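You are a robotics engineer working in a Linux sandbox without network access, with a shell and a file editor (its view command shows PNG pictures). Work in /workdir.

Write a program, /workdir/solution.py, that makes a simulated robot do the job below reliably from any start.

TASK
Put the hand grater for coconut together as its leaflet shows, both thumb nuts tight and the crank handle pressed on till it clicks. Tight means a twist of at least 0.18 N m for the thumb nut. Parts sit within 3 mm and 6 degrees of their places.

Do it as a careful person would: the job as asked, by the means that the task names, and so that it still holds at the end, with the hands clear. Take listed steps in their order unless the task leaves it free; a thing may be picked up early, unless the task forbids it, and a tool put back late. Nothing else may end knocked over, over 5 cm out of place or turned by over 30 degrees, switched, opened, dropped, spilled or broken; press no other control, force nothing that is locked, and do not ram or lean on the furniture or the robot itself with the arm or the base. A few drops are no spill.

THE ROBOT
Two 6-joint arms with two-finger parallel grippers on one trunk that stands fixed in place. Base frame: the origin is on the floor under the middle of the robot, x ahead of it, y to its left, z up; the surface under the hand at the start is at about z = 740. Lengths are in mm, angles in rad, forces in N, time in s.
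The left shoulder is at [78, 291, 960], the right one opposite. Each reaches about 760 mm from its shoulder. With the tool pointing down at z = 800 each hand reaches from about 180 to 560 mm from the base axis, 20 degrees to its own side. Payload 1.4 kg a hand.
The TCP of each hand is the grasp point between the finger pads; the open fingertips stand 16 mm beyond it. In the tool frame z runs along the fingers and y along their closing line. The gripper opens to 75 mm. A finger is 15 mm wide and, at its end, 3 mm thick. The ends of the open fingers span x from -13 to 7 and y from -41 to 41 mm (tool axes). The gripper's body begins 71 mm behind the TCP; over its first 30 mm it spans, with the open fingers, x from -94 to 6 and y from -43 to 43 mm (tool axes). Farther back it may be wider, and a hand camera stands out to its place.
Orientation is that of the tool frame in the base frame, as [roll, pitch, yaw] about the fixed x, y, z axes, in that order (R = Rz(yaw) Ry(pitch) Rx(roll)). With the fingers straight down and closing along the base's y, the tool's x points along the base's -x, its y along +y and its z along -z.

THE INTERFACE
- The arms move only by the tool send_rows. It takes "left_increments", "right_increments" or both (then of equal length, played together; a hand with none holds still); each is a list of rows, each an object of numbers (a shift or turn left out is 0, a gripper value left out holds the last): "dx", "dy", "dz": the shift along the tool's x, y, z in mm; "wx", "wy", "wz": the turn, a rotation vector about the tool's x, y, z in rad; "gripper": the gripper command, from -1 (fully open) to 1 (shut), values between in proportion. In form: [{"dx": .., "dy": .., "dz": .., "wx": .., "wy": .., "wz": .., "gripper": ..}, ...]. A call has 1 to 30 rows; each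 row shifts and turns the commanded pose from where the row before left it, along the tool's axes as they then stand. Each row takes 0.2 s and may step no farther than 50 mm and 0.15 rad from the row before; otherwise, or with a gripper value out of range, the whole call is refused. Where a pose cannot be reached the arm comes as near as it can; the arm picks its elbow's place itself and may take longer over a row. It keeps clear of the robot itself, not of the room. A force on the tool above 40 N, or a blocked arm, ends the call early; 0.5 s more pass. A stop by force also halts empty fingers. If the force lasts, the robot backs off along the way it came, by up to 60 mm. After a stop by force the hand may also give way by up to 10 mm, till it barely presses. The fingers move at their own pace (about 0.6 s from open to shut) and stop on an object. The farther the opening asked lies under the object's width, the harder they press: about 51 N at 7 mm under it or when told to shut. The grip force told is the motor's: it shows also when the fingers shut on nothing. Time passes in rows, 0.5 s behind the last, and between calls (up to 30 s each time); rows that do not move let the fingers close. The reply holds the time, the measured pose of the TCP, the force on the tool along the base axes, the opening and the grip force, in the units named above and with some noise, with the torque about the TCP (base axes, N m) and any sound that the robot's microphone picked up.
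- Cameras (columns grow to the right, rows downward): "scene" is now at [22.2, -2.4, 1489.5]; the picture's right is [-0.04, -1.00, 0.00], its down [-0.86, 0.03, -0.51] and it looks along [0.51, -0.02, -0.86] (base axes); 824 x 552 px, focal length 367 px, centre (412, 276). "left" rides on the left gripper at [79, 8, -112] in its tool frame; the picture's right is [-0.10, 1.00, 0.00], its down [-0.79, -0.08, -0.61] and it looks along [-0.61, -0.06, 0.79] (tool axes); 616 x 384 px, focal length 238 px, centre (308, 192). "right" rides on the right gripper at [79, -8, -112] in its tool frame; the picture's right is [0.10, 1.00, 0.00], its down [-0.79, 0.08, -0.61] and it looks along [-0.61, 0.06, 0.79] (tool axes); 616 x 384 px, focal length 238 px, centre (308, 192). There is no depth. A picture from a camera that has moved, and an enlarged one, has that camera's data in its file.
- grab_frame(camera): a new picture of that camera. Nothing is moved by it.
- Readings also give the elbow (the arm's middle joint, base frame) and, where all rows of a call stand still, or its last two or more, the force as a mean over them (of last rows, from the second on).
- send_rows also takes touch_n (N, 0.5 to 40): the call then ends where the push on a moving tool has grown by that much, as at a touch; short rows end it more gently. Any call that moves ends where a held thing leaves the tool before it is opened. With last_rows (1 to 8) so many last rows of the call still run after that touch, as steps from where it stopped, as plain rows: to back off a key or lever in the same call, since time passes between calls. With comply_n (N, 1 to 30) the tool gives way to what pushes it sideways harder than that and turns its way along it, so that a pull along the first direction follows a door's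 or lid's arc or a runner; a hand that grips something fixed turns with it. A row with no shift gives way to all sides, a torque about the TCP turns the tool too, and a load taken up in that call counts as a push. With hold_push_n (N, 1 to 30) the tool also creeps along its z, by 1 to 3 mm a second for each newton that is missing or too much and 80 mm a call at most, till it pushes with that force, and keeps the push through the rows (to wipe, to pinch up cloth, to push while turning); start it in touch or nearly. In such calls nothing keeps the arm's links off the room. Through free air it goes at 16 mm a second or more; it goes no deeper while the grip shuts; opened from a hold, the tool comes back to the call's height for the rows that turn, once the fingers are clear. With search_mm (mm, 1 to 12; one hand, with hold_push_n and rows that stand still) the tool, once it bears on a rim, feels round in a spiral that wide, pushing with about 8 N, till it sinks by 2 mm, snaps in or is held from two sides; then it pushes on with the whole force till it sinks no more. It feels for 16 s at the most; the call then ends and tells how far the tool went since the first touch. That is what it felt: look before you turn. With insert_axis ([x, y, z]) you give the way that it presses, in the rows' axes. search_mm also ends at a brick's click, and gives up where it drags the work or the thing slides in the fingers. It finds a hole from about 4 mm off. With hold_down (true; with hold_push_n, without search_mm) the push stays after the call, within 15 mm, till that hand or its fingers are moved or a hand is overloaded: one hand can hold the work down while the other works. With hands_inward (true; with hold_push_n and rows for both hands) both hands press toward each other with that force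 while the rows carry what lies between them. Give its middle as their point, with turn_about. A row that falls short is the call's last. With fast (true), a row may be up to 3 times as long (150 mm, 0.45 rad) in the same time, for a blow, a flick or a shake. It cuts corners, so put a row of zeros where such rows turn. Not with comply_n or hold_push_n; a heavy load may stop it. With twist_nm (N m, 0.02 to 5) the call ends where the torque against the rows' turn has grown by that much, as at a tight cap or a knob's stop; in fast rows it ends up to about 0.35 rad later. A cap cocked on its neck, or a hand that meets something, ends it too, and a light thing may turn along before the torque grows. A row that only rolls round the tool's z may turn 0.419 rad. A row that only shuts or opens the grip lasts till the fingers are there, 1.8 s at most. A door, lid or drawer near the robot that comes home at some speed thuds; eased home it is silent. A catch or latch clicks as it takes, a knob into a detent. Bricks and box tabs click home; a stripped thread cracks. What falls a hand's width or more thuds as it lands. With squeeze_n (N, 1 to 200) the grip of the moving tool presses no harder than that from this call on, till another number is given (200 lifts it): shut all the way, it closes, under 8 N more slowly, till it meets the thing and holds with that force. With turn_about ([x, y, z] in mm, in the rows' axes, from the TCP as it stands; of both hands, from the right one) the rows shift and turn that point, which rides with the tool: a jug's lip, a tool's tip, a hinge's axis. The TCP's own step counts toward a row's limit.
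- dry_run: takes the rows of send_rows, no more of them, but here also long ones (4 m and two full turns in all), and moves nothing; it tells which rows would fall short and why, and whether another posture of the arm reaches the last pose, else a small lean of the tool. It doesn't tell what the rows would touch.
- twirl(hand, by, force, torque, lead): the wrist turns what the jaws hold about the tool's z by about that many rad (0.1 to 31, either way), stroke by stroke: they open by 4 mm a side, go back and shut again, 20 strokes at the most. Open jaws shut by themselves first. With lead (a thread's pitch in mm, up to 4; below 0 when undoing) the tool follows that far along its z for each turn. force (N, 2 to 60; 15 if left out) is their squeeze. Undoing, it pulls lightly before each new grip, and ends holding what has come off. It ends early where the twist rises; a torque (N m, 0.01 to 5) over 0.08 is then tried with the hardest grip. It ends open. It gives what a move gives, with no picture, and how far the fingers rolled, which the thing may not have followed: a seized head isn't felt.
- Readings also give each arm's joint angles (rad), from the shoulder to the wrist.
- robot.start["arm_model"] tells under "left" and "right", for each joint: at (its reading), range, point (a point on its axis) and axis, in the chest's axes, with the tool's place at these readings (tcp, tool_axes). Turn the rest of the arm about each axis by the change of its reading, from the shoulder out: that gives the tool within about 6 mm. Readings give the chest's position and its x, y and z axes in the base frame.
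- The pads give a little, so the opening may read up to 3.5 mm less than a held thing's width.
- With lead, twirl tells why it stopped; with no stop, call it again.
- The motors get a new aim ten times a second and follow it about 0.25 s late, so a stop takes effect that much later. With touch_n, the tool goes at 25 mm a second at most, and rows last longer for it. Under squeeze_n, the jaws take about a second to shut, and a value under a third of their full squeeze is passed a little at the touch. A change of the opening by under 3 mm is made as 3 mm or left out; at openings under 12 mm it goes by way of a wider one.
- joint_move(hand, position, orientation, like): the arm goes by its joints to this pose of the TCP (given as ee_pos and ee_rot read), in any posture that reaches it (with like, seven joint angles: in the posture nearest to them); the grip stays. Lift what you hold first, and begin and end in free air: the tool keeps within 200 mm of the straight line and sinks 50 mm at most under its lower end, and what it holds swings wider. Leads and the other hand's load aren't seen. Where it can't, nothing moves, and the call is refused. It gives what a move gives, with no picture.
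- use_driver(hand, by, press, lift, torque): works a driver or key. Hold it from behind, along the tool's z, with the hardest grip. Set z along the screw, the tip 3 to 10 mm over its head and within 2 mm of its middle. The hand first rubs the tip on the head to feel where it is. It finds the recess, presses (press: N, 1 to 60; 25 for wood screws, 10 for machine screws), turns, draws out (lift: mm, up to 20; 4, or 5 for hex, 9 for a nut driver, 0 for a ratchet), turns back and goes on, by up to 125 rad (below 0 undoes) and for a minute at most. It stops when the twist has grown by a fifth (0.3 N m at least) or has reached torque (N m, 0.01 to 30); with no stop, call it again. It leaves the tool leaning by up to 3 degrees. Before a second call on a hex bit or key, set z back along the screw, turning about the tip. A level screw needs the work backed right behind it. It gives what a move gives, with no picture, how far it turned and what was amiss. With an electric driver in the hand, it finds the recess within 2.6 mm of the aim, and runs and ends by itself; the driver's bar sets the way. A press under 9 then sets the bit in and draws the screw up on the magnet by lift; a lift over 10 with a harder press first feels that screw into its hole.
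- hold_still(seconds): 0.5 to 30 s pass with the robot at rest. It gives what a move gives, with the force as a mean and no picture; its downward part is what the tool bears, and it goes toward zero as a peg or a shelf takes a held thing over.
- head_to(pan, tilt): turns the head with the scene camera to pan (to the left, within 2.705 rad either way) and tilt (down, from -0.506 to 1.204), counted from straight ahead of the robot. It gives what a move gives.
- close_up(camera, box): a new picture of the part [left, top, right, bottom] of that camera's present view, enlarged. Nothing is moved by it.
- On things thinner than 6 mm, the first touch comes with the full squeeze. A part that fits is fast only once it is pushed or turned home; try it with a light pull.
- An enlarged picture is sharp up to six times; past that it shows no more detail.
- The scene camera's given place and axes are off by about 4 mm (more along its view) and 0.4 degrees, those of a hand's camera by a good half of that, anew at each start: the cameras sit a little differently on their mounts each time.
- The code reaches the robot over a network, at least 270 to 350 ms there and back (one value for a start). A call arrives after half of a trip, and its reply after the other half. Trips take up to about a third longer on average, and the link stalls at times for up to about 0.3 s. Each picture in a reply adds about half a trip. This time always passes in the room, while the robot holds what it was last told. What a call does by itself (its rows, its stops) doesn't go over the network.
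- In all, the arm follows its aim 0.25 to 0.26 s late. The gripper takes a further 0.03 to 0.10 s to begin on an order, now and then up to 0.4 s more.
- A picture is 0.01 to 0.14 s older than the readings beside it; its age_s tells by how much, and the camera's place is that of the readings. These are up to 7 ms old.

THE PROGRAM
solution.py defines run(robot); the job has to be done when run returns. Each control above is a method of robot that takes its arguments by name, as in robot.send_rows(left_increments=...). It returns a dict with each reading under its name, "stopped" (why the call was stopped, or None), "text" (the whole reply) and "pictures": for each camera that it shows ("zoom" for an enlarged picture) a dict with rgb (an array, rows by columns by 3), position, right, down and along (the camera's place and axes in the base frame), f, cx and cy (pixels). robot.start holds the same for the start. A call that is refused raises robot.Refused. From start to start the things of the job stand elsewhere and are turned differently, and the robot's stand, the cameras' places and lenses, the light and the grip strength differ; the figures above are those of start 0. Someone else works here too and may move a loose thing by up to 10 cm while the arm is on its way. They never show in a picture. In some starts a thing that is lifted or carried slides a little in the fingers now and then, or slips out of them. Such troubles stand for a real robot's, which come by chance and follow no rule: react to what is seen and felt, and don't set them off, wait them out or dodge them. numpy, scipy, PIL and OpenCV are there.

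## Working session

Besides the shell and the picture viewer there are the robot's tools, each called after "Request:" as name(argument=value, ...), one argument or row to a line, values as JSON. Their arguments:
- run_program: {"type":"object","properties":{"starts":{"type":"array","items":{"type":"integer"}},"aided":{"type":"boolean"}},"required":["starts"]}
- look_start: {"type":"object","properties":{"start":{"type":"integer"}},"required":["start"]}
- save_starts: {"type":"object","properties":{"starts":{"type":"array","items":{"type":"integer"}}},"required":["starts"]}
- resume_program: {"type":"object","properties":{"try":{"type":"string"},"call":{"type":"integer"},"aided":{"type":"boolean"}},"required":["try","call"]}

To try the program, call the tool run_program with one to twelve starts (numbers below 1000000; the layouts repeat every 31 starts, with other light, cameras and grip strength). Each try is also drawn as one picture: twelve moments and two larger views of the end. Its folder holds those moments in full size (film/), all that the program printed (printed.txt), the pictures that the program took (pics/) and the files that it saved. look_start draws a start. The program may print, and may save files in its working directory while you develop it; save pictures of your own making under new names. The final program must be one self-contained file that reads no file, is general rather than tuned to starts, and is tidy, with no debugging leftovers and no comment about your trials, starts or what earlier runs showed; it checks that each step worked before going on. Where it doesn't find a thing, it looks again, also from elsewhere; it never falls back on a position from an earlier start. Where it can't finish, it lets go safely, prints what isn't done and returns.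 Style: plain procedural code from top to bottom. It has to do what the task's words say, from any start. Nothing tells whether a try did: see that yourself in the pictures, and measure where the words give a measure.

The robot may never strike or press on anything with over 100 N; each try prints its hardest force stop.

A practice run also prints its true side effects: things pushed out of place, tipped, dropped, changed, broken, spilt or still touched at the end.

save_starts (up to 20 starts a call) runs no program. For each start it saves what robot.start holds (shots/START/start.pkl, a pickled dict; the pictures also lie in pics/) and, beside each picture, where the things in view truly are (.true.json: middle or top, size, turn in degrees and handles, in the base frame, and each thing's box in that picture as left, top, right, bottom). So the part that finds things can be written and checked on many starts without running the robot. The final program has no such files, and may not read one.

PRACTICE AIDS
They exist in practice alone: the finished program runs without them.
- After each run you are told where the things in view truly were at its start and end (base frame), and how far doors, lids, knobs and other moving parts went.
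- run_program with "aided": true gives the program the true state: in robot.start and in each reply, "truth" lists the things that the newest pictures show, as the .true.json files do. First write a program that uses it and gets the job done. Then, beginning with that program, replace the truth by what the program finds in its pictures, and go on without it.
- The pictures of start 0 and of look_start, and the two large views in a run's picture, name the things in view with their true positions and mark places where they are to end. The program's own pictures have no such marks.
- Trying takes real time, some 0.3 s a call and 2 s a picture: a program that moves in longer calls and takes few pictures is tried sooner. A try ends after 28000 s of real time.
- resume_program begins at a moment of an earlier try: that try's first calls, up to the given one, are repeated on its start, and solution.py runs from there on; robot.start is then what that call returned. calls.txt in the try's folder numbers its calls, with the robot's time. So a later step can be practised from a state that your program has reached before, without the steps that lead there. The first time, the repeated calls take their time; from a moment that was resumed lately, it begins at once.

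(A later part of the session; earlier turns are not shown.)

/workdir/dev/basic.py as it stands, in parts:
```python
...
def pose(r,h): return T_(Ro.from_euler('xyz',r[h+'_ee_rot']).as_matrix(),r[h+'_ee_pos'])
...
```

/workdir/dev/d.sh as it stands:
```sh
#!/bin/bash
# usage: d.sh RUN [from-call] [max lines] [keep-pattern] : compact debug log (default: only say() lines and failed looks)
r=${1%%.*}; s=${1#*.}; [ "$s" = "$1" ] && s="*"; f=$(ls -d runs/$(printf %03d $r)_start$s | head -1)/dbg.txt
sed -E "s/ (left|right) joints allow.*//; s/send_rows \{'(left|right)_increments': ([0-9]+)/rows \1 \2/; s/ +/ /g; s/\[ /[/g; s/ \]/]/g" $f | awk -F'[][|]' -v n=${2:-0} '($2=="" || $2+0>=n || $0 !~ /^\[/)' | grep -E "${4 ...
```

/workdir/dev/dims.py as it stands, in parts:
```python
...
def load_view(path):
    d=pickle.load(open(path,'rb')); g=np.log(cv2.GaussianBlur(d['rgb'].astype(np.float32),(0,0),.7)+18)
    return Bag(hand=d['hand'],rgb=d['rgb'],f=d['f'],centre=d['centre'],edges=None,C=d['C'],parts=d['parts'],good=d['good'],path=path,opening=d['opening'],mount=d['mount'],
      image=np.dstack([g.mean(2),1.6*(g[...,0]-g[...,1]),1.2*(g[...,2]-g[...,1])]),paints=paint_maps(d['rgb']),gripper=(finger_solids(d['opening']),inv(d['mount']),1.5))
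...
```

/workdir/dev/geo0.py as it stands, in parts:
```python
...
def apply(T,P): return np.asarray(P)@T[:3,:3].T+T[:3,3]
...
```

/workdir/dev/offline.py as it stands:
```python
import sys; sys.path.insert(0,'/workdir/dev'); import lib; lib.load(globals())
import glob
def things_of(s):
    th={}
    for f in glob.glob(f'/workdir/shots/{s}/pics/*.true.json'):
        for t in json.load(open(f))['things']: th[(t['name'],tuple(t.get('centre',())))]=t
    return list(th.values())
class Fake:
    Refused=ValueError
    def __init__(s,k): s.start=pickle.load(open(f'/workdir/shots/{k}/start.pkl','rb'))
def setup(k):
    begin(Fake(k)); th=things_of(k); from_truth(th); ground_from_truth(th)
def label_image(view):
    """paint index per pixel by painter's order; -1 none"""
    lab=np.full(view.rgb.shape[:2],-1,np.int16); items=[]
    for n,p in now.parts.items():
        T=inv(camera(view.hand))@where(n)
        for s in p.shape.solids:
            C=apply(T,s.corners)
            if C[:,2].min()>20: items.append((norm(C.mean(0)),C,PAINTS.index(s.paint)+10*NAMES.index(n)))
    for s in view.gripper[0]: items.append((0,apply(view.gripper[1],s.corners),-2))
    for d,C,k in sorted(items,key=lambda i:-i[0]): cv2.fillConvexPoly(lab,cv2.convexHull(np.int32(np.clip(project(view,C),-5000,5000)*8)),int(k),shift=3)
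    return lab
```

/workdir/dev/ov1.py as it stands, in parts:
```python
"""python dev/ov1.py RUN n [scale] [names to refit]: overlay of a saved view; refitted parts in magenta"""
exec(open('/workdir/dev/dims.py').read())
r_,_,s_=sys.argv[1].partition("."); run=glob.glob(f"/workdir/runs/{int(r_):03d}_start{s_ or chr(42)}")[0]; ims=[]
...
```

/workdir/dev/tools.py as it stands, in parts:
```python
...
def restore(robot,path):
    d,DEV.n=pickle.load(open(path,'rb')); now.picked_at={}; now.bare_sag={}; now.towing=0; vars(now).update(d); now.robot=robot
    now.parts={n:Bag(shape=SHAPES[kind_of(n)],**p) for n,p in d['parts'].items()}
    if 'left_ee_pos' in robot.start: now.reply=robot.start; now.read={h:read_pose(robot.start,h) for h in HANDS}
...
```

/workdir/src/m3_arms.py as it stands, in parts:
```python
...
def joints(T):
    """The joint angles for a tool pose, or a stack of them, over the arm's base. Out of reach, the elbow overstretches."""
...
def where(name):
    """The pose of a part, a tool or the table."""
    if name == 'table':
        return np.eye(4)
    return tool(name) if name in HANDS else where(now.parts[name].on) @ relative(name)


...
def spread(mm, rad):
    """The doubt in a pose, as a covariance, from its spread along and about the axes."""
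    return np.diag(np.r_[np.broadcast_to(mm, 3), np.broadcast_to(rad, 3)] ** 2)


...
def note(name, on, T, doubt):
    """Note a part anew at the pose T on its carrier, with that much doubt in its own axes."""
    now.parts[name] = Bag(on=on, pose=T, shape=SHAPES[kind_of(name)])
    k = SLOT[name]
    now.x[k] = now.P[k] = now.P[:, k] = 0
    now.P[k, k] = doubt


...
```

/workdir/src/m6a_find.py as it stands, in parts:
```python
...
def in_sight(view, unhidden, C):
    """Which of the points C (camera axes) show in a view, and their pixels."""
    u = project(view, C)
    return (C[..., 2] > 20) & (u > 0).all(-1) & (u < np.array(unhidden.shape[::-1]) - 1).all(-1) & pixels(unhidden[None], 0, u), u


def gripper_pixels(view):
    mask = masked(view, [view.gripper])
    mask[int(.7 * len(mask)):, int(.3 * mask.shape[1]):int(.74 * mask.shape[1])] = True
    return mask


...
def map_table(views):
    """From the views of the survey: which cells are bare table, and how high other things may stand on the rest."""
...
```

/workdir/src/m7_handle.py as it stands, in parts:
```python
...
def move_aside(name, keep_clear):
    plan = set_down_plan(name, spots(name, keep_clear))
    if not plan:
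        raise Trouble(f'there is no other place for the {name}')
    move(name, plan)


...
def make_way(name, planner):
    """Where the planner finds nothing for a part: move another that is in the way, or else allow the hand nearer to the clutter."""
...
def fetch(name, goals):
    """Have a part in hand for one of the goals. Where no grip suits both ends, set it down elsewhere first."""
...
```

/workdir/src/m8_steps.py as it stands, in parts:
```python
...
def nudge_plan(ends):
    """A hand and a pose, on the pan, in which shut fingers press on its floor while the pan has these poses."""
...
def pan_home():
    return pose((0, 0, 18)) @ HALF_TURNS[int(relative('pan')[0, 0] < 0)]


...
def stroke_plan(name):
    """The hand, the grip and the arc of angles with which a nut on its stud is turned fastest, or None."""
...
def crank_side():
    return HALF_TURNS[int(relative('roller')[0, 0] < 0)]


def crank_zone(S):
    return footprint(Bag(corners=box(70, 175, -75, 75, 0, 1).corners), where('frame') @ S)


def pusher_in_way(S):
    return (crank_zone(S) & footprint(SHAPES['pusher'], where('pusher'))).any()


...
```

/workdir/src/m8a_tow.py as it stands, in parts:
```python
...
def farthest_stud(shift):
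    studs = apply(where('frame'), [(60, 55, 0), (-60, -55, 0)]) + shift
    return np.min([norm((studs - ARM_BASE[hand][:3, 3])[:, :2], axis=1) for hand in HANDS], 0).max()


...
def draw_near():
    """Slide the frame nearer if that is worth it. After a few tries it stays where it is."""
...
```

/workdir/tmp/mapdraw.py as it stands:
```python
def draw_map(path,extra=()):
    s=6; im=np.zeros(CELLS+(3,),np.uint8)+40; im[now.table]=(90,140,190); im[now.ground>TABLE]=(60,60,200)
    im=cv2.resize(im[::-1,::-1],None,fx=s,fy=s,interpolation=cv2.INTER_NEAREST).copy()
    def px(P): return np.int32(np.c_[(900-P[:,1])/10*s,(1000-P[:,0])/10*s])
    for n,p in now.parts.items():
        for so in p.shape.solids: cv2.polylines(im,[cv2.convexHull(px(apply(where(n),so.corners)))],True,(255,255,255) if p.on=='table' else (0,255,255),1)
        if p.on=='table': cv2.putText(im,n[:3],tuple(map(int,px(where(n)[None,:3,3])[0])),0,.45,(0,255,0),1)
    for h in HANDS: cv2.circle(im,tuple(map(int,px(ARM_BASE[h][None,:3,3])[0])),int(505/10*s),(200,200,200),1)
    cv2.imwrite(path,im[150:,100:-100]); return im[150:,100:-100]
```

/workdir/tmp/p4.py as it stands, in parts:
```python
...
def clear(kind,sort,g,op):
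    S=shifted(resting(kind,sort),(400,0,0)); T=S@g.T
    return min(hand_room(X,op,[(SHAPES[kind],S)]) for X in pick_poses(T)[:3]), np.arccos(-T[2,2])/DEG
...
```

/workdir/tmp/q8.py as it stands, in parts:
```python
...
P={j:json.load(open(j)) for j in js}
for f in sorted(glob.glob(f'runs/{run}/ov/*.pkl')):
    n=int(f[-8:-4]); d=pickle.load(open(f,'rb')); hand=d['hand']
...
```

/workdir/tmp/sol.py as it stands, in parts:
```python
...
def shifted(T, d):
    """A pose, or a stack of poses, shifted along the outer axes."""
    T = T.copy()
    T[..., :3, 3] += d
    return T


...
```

```bash
cd /workdir; dev/d.sh 44.7 62 600 . | grep -v "confirm\|view \|hold_still" | sed -E 's/ F \[.*\] w/ w/' | cut -c1-170 | awk '/TROUBLE/{n++} n<2 {if ($0 ~ /MOVE|PLAN|TOW|look .*ok=False|sighting/) print; next} n<4{print}' | head -70
```

```text
[63|86] look left ('pan',) ok=False f=724 1.2s corr 0.7mm 0.17deg hop 116/82/85/0.3 pan 585/44/97/1.6! blo1 66/82/100/0.2 blo2 26/83/92/0.2
[65|88] look left ('pan',) ok=False f=720 1.7s corr 1.4mm 0.08deg hop 185/77/94/0.6 pan 481/47/89/3.5! blo1 235/83/100/1.2 blo2 16/85/94/0.5
[68|93] sighting pan 0.8 [282. 164. 2.41] [0. 0. 0.]
[69|93] sighting pan 0 [282. 164. -2.3] [0. 0. 0.]
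[72|100] MOVE pan left 5.01 [-46.7 -2. 27. 2.22 -2.22 -0.] [280. 160. -2.09]
[93|139] PLAN pan right 3.27 [-20.12 63.7 28.32 3.09 0. -0.55] [0. 53.65 27.42 -0.26 0. -0.]
[126|203] look right ('pan', 'frame') ok=False f=305 1.5s corr 1.7mm 0.07deg fra 371/72/91/1.8 pan 300/32/93/4.6! rol 115/81/78/1.3 pus 18/68/50/0.5 cra 111/79/98/0.9
[129|214] look left ('pan',) ok=False f=615 1.8s corr 0.9mm 0.65deg fra 652/79/100/0.7 hop 39/87/100/1.2 pan 319/23/42/1.7! rol 140/72/60/0.9 pus 172/38/79/2.3!
[131|221] look left ('pan',) ok=False f=664 1.5s corr 1.0mm 0.22deg fra 600/74/99/0.3 hop 55/86/78/0.6 pan 358/35/0/4.2! rol 166/72/85/1.5 pus 21/40/48/0.2!
[134|229] look right ('pan',) ok=False f=724 1.3s corr 2.2mm 0.17deg fra 400/73/100/1.0 pan 409/37/0/3.4! rol 39/76/82/0.2
[137|239] look left ('pan',) ok=False f=668 1.6s corr 1.6mm 0.15deg fra 656/76/100/1.0 hop 14/87/100/0.9 pan 320/23/32/3.2! rol 65/81/45/1.1 pus 206/37/79/1.2!
[139|246] look left ('pan',) ok=False f=678 1.5s corr 0.9mm 0.25deg fra 589/75/99/0.5 hop 38/86/82/0.4 pan 356/36/1/3.4! rol 188/79/68/0.9 pus 24/31/42/0.1!
[142|249] sighting pan 0.0 [612. -76. 0.84] [0. 0. 0.]
[143|249] sighting pan 0.0 [582. -82. 2.3] [0. 0. 0.]
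[146|258] sighting pan 0.7 [588. -82. 2.41] [0. 0. 0.]
[147|258] sighting pan 0 [606. -82. 0.84] [0. 0. 0.]
[148|258] sighting pan 0 [588. -82. -2.3] [0. 0. 0.]
[152|272] PLAN pan right 2.13 [1.88 63.7 28.32 3.09 0. -0.55] [0. 53.65 27.42 -0.26 0. -0.]
[184|333] look right ('pan', 'frame') ok=False f=305 1.5s corr 2.4mm 0.22deg fra 443/69/93/1.7 pan 194/23/90/2.6! rol 126/74/67/1.0 pus 13/46/69/0.4! cra 80/63/88/0.9
[184|333] TROUBLE pan the right camera does not find the pan 
[185|339] rows right 20} pos [189.5 -469.5 1021.6] w 12.5 g 1.3 
[186|345] rows left 24} pos [427.3 172.7 1005.] w 0.0 g 38.3 
[187|345] look left ('pan',) ok=False f=619 1.7s corr 0.4mm 0.08deg fra 661/78/100/0.9 hop 31/87/100/0.5 pan 317/21/38/0.8! rol 133/78/56/0.8 pus 166/40/99/2.2!
[188|352] rows left 27} pos [394.3 90.4 1005.2] w 0.0 g 37.9 
[189|352] look left ('pan',) ok=False f=664 1.6s corr 0.7mm 0.13deg fra 598/74/99/0.3 hop 53/86/75/0.3 pan 368/38/0/4.3! rol 164/74/85/0.9 pus 31/36/100/0.2!
[190|356] rows left 13} pos [207.7 485.6 1017.7] w 0.0 g 37.9 
[191|360] rows right 13} pos [383.6 -97.8 1008.6] w 2.3 g 51.8 
[192|360] look right ('pan',) ok=False f=720 1.4s corr 1.6mm 0.22deg fra 354/66/87/0.8 pan 372/38/0/3.7! rol 77/81/92/0.8
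[193|364] rows right 13} pos [189.7 -468.3 1020.6] w 2.3 g 51.5 
[194|370] rows left 24} pos [363.5 204.2 1021.9] w 0.0 g 37.6 
[195|370] look left ('pan',) ok=False f=665 1.5s corr 1.5mm 0.18deg fra 660/77/100/0.8 hop 13/87/100/0.8 pan 320/19/30/3.1! rol 65/83/37/0.9 pus 204/39/100/1.2!
[196|377] rows left 27} pos [330.9 121.5 1021.9] w 0.0 g 38.2 
[197|377] look left ('pan',) ok=False f=686 1.5s corr 0.7mm 0.19deg fra 588/75/99/0.4 hop 29/86/86/0.4 pan 362/39/0/3.8! rol 187/78/68/0.5 pus 26/46/100/0.3!
[198|379] rows left 3} pos [394.3 91.9 1003.3] w 0.0 g 38.1 
[199|379] look left () ok=True f=238 1.4s corr 0.5mm 0.08deg fra 482/79/97/0.2 hop 138/82/96/0.4 rol 114/52/100/0.3! pus 119/48/100/1.5! blo1 66/80/83/0.4 blo2 20/82/75/0
[200|379] sighting pan 0 [684. 308. 2.09] [0. 0. 0.]
[201|387] rows left 27} pos [429.7 170.7 1003.3] w 0.0 g 37.7 
[202|387] look left () ok=True f=238 1.9s corr 0.8mm 0.26deg fra 371/81/100/0.4 hop 207/70/96/0.9 rol 89/67/79/0.5 pus 88/47/97/1.4! cra 56/63/93/0.5 blo1 73/76/60/0.1 nu
[203|391] rows left 6} pos [452.8 340.9 1004.2] w 0.0 g 37.4 
[204|391] look left () ok=True f=238 1.4s corr 1.8mm 0.45deg fra 372/76/99/1.0 hop 217/79/97/0.7
[205|391] sighting pan 0 [666. 302. 0.84] [0. 0. 0.]
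[206|398] rows left 21} pos [210. 486.6 1017.2] w 0.0 g 37.7 
[207|401] rows right 13} pos [384. -98.5 1007.4] w 2.3 g 51.9 
[208|401] look right () ok=True f=238 1.4s corr 0.5mm 0.09deg fra 247/71/92/0.5 rol 56/49/100/0.7! pus 100/15/0/0.2! cra 54/12/0/0.1! nut1 18/83/100/0.3 nut2 22/11/0/0.1!
[209|408] rows right 27} pos [427.5 -172.6 1006.1] w 2.3 g 52.0 
[210|408] look right () ok=True f=238 1.6s corr 2.9mm 0.66deg fra 467/75/99/0.9 hop 112/77/100/0.4 rol 86/55/93/0.5! pus 62/40/100/0.5! cra 52/60/67/2.5 nut1 22/81/100/0.
[211|408] sighting pan 0 [420. -232. 2.3] [0. 0. 0.]
[212|416] rows right 24} pos [190.4 -470.3 1020.2] w 2.3 g 52.2 
[213|419] rows left 12} pos [368.6 151.8 998.4] w 0.0 g 37.7 
[214|419] look left () ok=True f=238 1.3s corr 0.9mm 0.28deg fra 140/81/99/0.5 hop 297/80/95/0.9 rol 79/59/90/0.5 cra 32/70/97/0.4 blo1 87/74/49/0.2 blo2 100/76/61/0.5 nu
[215|419] sighting pan 0 [672. 314. 2.2] [0. 0. 0.]
[216|419] sighting pan 0 [660. 296. 0.73] [0. 0. 0.]
[217|424] rows left 5} pos [273.3 30.8 997.9] w 0.0 g 37.5 
[218|424] look left () ok=True f=238 1.3s corr 0.8mm 0.18deg fra 478/80/99/0.6 hop 208/75/94/0.6 rol 91/55/92/1.1! pus 51/54/100/1.0! cra 32/63/75/0.3 blo1 95/78/96/0.5 b
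[219|430] rows left 21} pos [455. 252.8 1004.6] w 0.0 g 37.6 
[220|430] look left () ok=True f=238 1.4s corr 1.0mm 0.31deg fra 88/68/100/1.1 hop 244/77/97/1.2
[221|430] sighting pan 0 [672. 296. 0.84] [0. 0. 0.]
[222|430] sighting pan 0 [660. 320. 2.41] [0. 0. 0.]
[223|435] rows left 10} pos [209. 487. 1017.9] w 0.0 g 37.8 
[224|440] rows right 21} pos [444.2 -342.4 1006.5] w 2.3 g 51.9 
[225|440] look right () ok=True f=238 1.4s corr 0.6mm 0.41deg fra 72/77/100/0.5 pus 85/45/100/1.2! cra 49/52/71/1.1!
[226|446] rows right 18} pos [359.5 -441.2 1001.8] w 2.3 g 52.0 
[227|446] look right () ok=True f=238 1.3s corr 1.3mm 0.37deg pus 100/31/37/3.8! cra 57/31/0/0.9! nut2 35/78/100/0.9
[228|449] rows right 6} pos [188.5 -469.8 1019.8] w 2.3 g 51.9 
[229|451] rows left 6} pos [376.9 445.6 1000.] w 0.0 g 37.7 
[230|451] look left () ok=True f=238 1.2s corr 1.6mm 0.42deg fra 305/81/99/0.7 hop 267/79/91/0.3 rol 14/73/0/0.3!
[231|451] sighting pan 0 [660. 302. 0.73] [0. 0. 0.]
[232|451] sighting pan 0 [666. 320. 2.3] [0. 0. 0.]
[233|456] rows left 10} pos [333.1 122.1 1019.4] w 0.0 g 37.6 
[234|456] look left () ok=True f=238 2.8s corr 0.9mm 0.29deg fra 482/77/98/0.3 hop 172/78/98/0.5 rol 116/53/97/1.2! pus 71/50/100/2.4! blo1 61/82/82/0.4 blo2 16/68/75/0.1
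```

```bash
cd /workdir; cat > tmp/p1.py <<'E'
"""python tmp/p1.py K,K | RUN.START,... [map]: virtual planner from truth layouts or from a run's first checkpoint"""
import sys,glob
exec(open('/workdir/dev/sv.py').read())
exec(open('/workdir/tmp/mapdraw.py').read())
def say(*a): pass
LOG=[]; IMS=[]
def move(name,plan): note(name,'table',plan.goal.T,spread(.1,.001)); LOG.append(f'({name[:3]} {plan.hand[0]}{plan.cost:.0f})')
def tow(hand,grip,shift,force):
    a=farthest_stud(0); now.parts['frame'].pose=shifted(now.parts['frame'].pose,shift); LOG.append(f'TOW {hand[0]}{np.arccos(-grip.T[2,2])/DEG:.0f} {shift[0]:.0f},{shift[1]:.0f} {a:.0f}>{farthest_stud(0):.0f}')
def pick(hand,name,grip): pass
def virtual(name,goals):
    try: p=fetch(name,goals)
    except Trouble as e: LOG.append(name[:2]+' FAIL'); return
    note(name,'frame',inv(where('frame'))@p.goal.T,spread(.1,.001)); LOG.append(f'{name[:2]} {p.hand[0]}{p.cost:.1f}'+(f'/{np.arccos(-p.grip.T[2,2])/DEG:.0f}' if name[:2] in('nu','ho') else '')+(f'/p{abs(np.arcsin(p.goal.pose[2,1]))/DEG:.0f}' if name=='pan' else '')); return p
def seat(name,goals,*a): virtual(name,goals)
def load(k):
    if '.' in k:
        run,s=k.split('.'); cks=glob.glob(f'/workdir/runs/{int(run):03d}_start{s}/ck*.pkl')
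        restore(Bag(start={}),min(cks,key=lambda f:int(f.split('ck')[-1][:-4])))
    else: setup(int(k))
def whole():
    try:
        (nudge_plan([where('frame') @ pose((0, 0, 18))]) or draw_near()); virtual('pan',pan_goals); p=nudge_plan([where('pan'), where('frame') @ pan_home()]); LOG.append('n'+(f'{p.hand[0]}{p.cost:.1f}' if p else 'FAIL')); note('pan','frame',pan_home(),spread(.1,.001))
        draw_near(); p=nudge_plan([where('pan')]); LOG.append('n'+(f'{p.hand[0]}{p.cost:.1f}' if p else 'FAIL'))
        if 'map' in sys.argv: IMS.append(draw_map('tmp/a.png'))
        for n,step in STEPS[3:]:
            if 'nut' in n:
                if virtual(n,nut_goals):
                    p=stroke_plan(n) or make_way(n,lambda:stroke_plan(n)) or stroke_plan(n); LOG.append(f'[{p.hand[0]}{np.arccos(-p.grip.T[2,2])/DEG:.0f}/{p.first-p.last}]' if p else '[FAIL]')
            elif n=='crank':
                if pusher_in_way(crank_side()): move_aside('pusher', crank_zone(crank_side()))
                virtual(n,crank_goals)
            else: step(n)
    except Trouble as e: LOG.append('FAIL '+str(e))
if __name__=='__main__':
  for k in sys.argv[1].split(','):
    t0=time.time(); LOG.clear(); load(k)
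    if 'map' in sys.argv: IMS.append(draw_map('tmp/a.png'))
    whole()
    print(k,*LOG,'%.0fs'%(time.time()-t0),flush=True)
  if IMS: cv2.imwrite('tmp/a.png',np.vstack([np.hstack(IMS[i:i+2]) for i in range(0,len(IMS),2)]))
E
python tmp/p1.py 44.7,44.8,44.10 map
```

```text
44.7 (pan l5) pa r3.2/p15 nFAIL nFAIL (blo l3) bl l2.3 bl FAIL ro FAIL (hop l2) ho l1.8/40 (nut l4) nu l1.3/15 [l40/140] nu FAIL cr FAIL (pus r4) pu l2.5 114s
44.8 pa l1.7/p8 nl1.0 (rol l3) (cra r3) (nut l2) (pus r4) (nut r2) (nut r2) (nut r2) (nut r2) (nut r2) (nut r2) (nut r2) (nut r2) (nut r2) (nut r2) nr0.8 bl l1.5 bl r1.3 (rol l4) ro l2.5 (hop l5) ho l3.0/50 nu l1.1/15 [l40/145] nu r2.9/45 [r70/55] cr r1.5 pu l2.4 23s
44.10 pa l1.2/p8 nl0.5 nl0.3 bl l0.4 (blo l2) bl l0.6 ro l2.5 ho l0.4/10 nu l1.3/30 [l30/150] nu l1.3/30 [l30/80] (pus l1) cr l1.5 pu l1.1 4s
```

View /workdir/tmp/a.png

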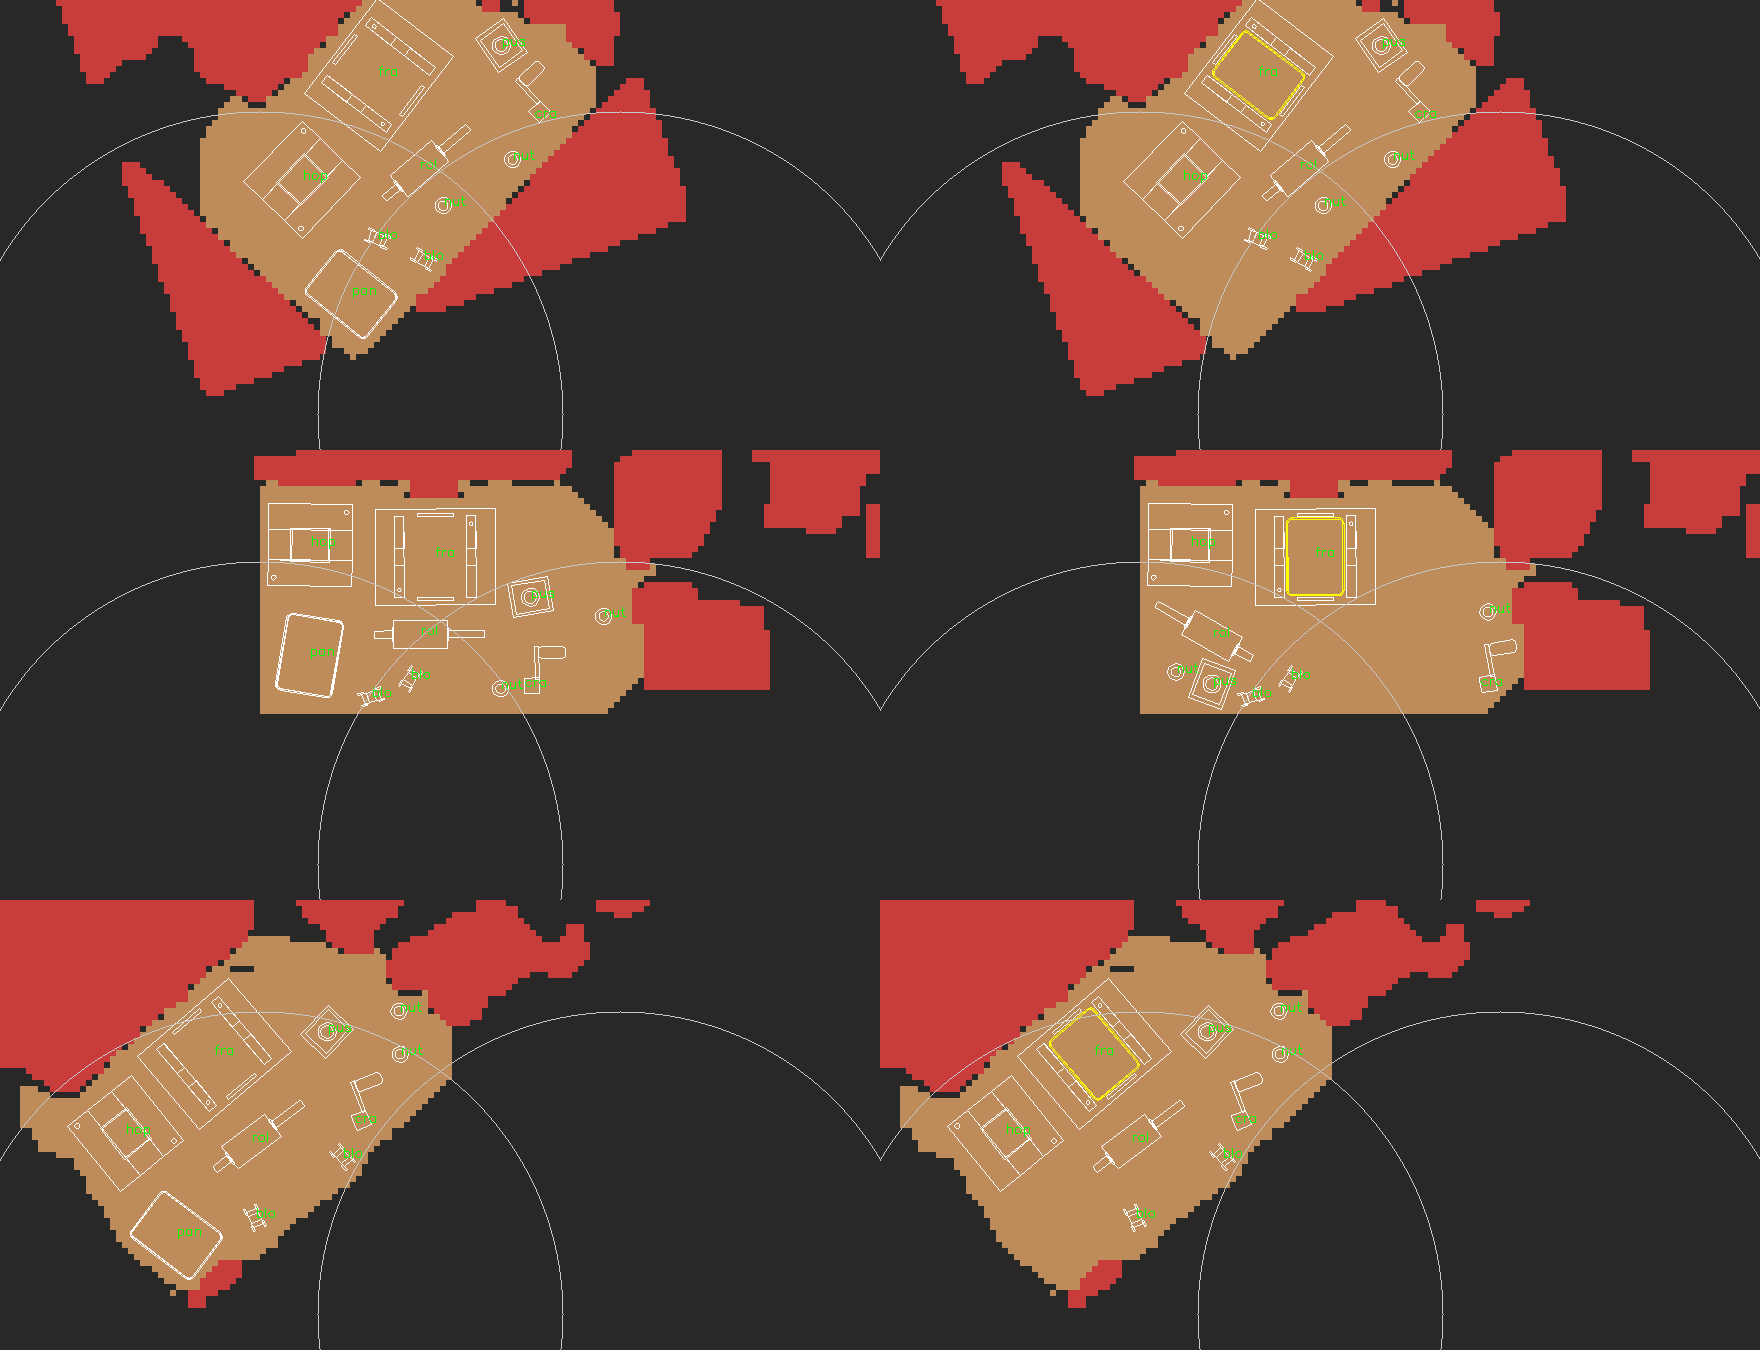

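```bash
cd /workdir; cat > tmp/m1.py <<'E'
import sys,glob
exec(open('/workdir/dev/dims.py').read())
def views_of(k):
    run,s=k.split('.'); d=f'/workdir/runs/{int(run):03d}_start{s}'
    ck=min(int(f.split('ck')[-1][:-4]) for f in glob.glob(d+'/ck*.pkl'))
    restore(Bag(start={}),f'{d}/ck{ck}.pkl'); out=[]
    for f in sorted(glob.glob(d+'/ov/*.pkl')):
        if int(f[-8:-4])<=ck:
            v=load_view(f); v.joints=joints(inv(ARM_BASE[v.hand])@pickle.load(open(f,'rb'))['read']); out.append(v)
    return out
def ortho(views,s=3):
    X,Y=np.meshgrid(np.arange(1000,0,-10/s),np.arange(900,-900,-10/s),indexing='ij'); P=np.dstack([X,Y,X*0+TABLE]); acc=[]
    for v in views:
        C=apply(inv(v.C),P); sh,u=in_sight(v,~gripper_pixels(v),C); sh&=norm(C,axis=-1)<800
        im=cv2.remap(v.rgb,np.float32(u),None,cv2.INTER_LINEAR).astype(np.float32); im[~sh]=np.nan; acc.append(im)
    return np.nan_to_num(np.nanmedian(acc,0)).astype(np.uint8)
if __name__=='__main__':
  import warnings; warnings.simplefilter('ignore'); ims=[]
  for k in sys.argv[1].split(','):
    views=views_of(k); im=ortho(views).copy()
    if 'new' in sys.argv: map_table(views)
    for cells,col in ((now.table,(0,255,0)),(now.ground>TABLE,(255,0,0))):
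        m=cv2.resize(np.uint8(cells)[::-1,::-1],None,fx=3,fy=3,interpolation=cv2.INTER_NEAREST)
        cv2.drawContours(im,cv2.findContours(m,cv2.RETR_LIST,cv2.CHAIN_APPROX_NONE)[0],-1,col,1)
    cv2.putText(im,k,(5,290),0,.6,(255,255,0),1); ims.append(im)
  while len(ims)%3: ims.append(im*0)
  cv2.imwrite('tmp/a.png',np.vstack([np.hstack(ims[i:i+3]) for i in range(0,len(ims),3)])[...,::-1])
E
python tmp/m1.py 44.7,44.8,44.10,44.2,44.4,44.16,44.17,44.18,43.3,43.6,43.11,43.14
```

```text
(no output)
```

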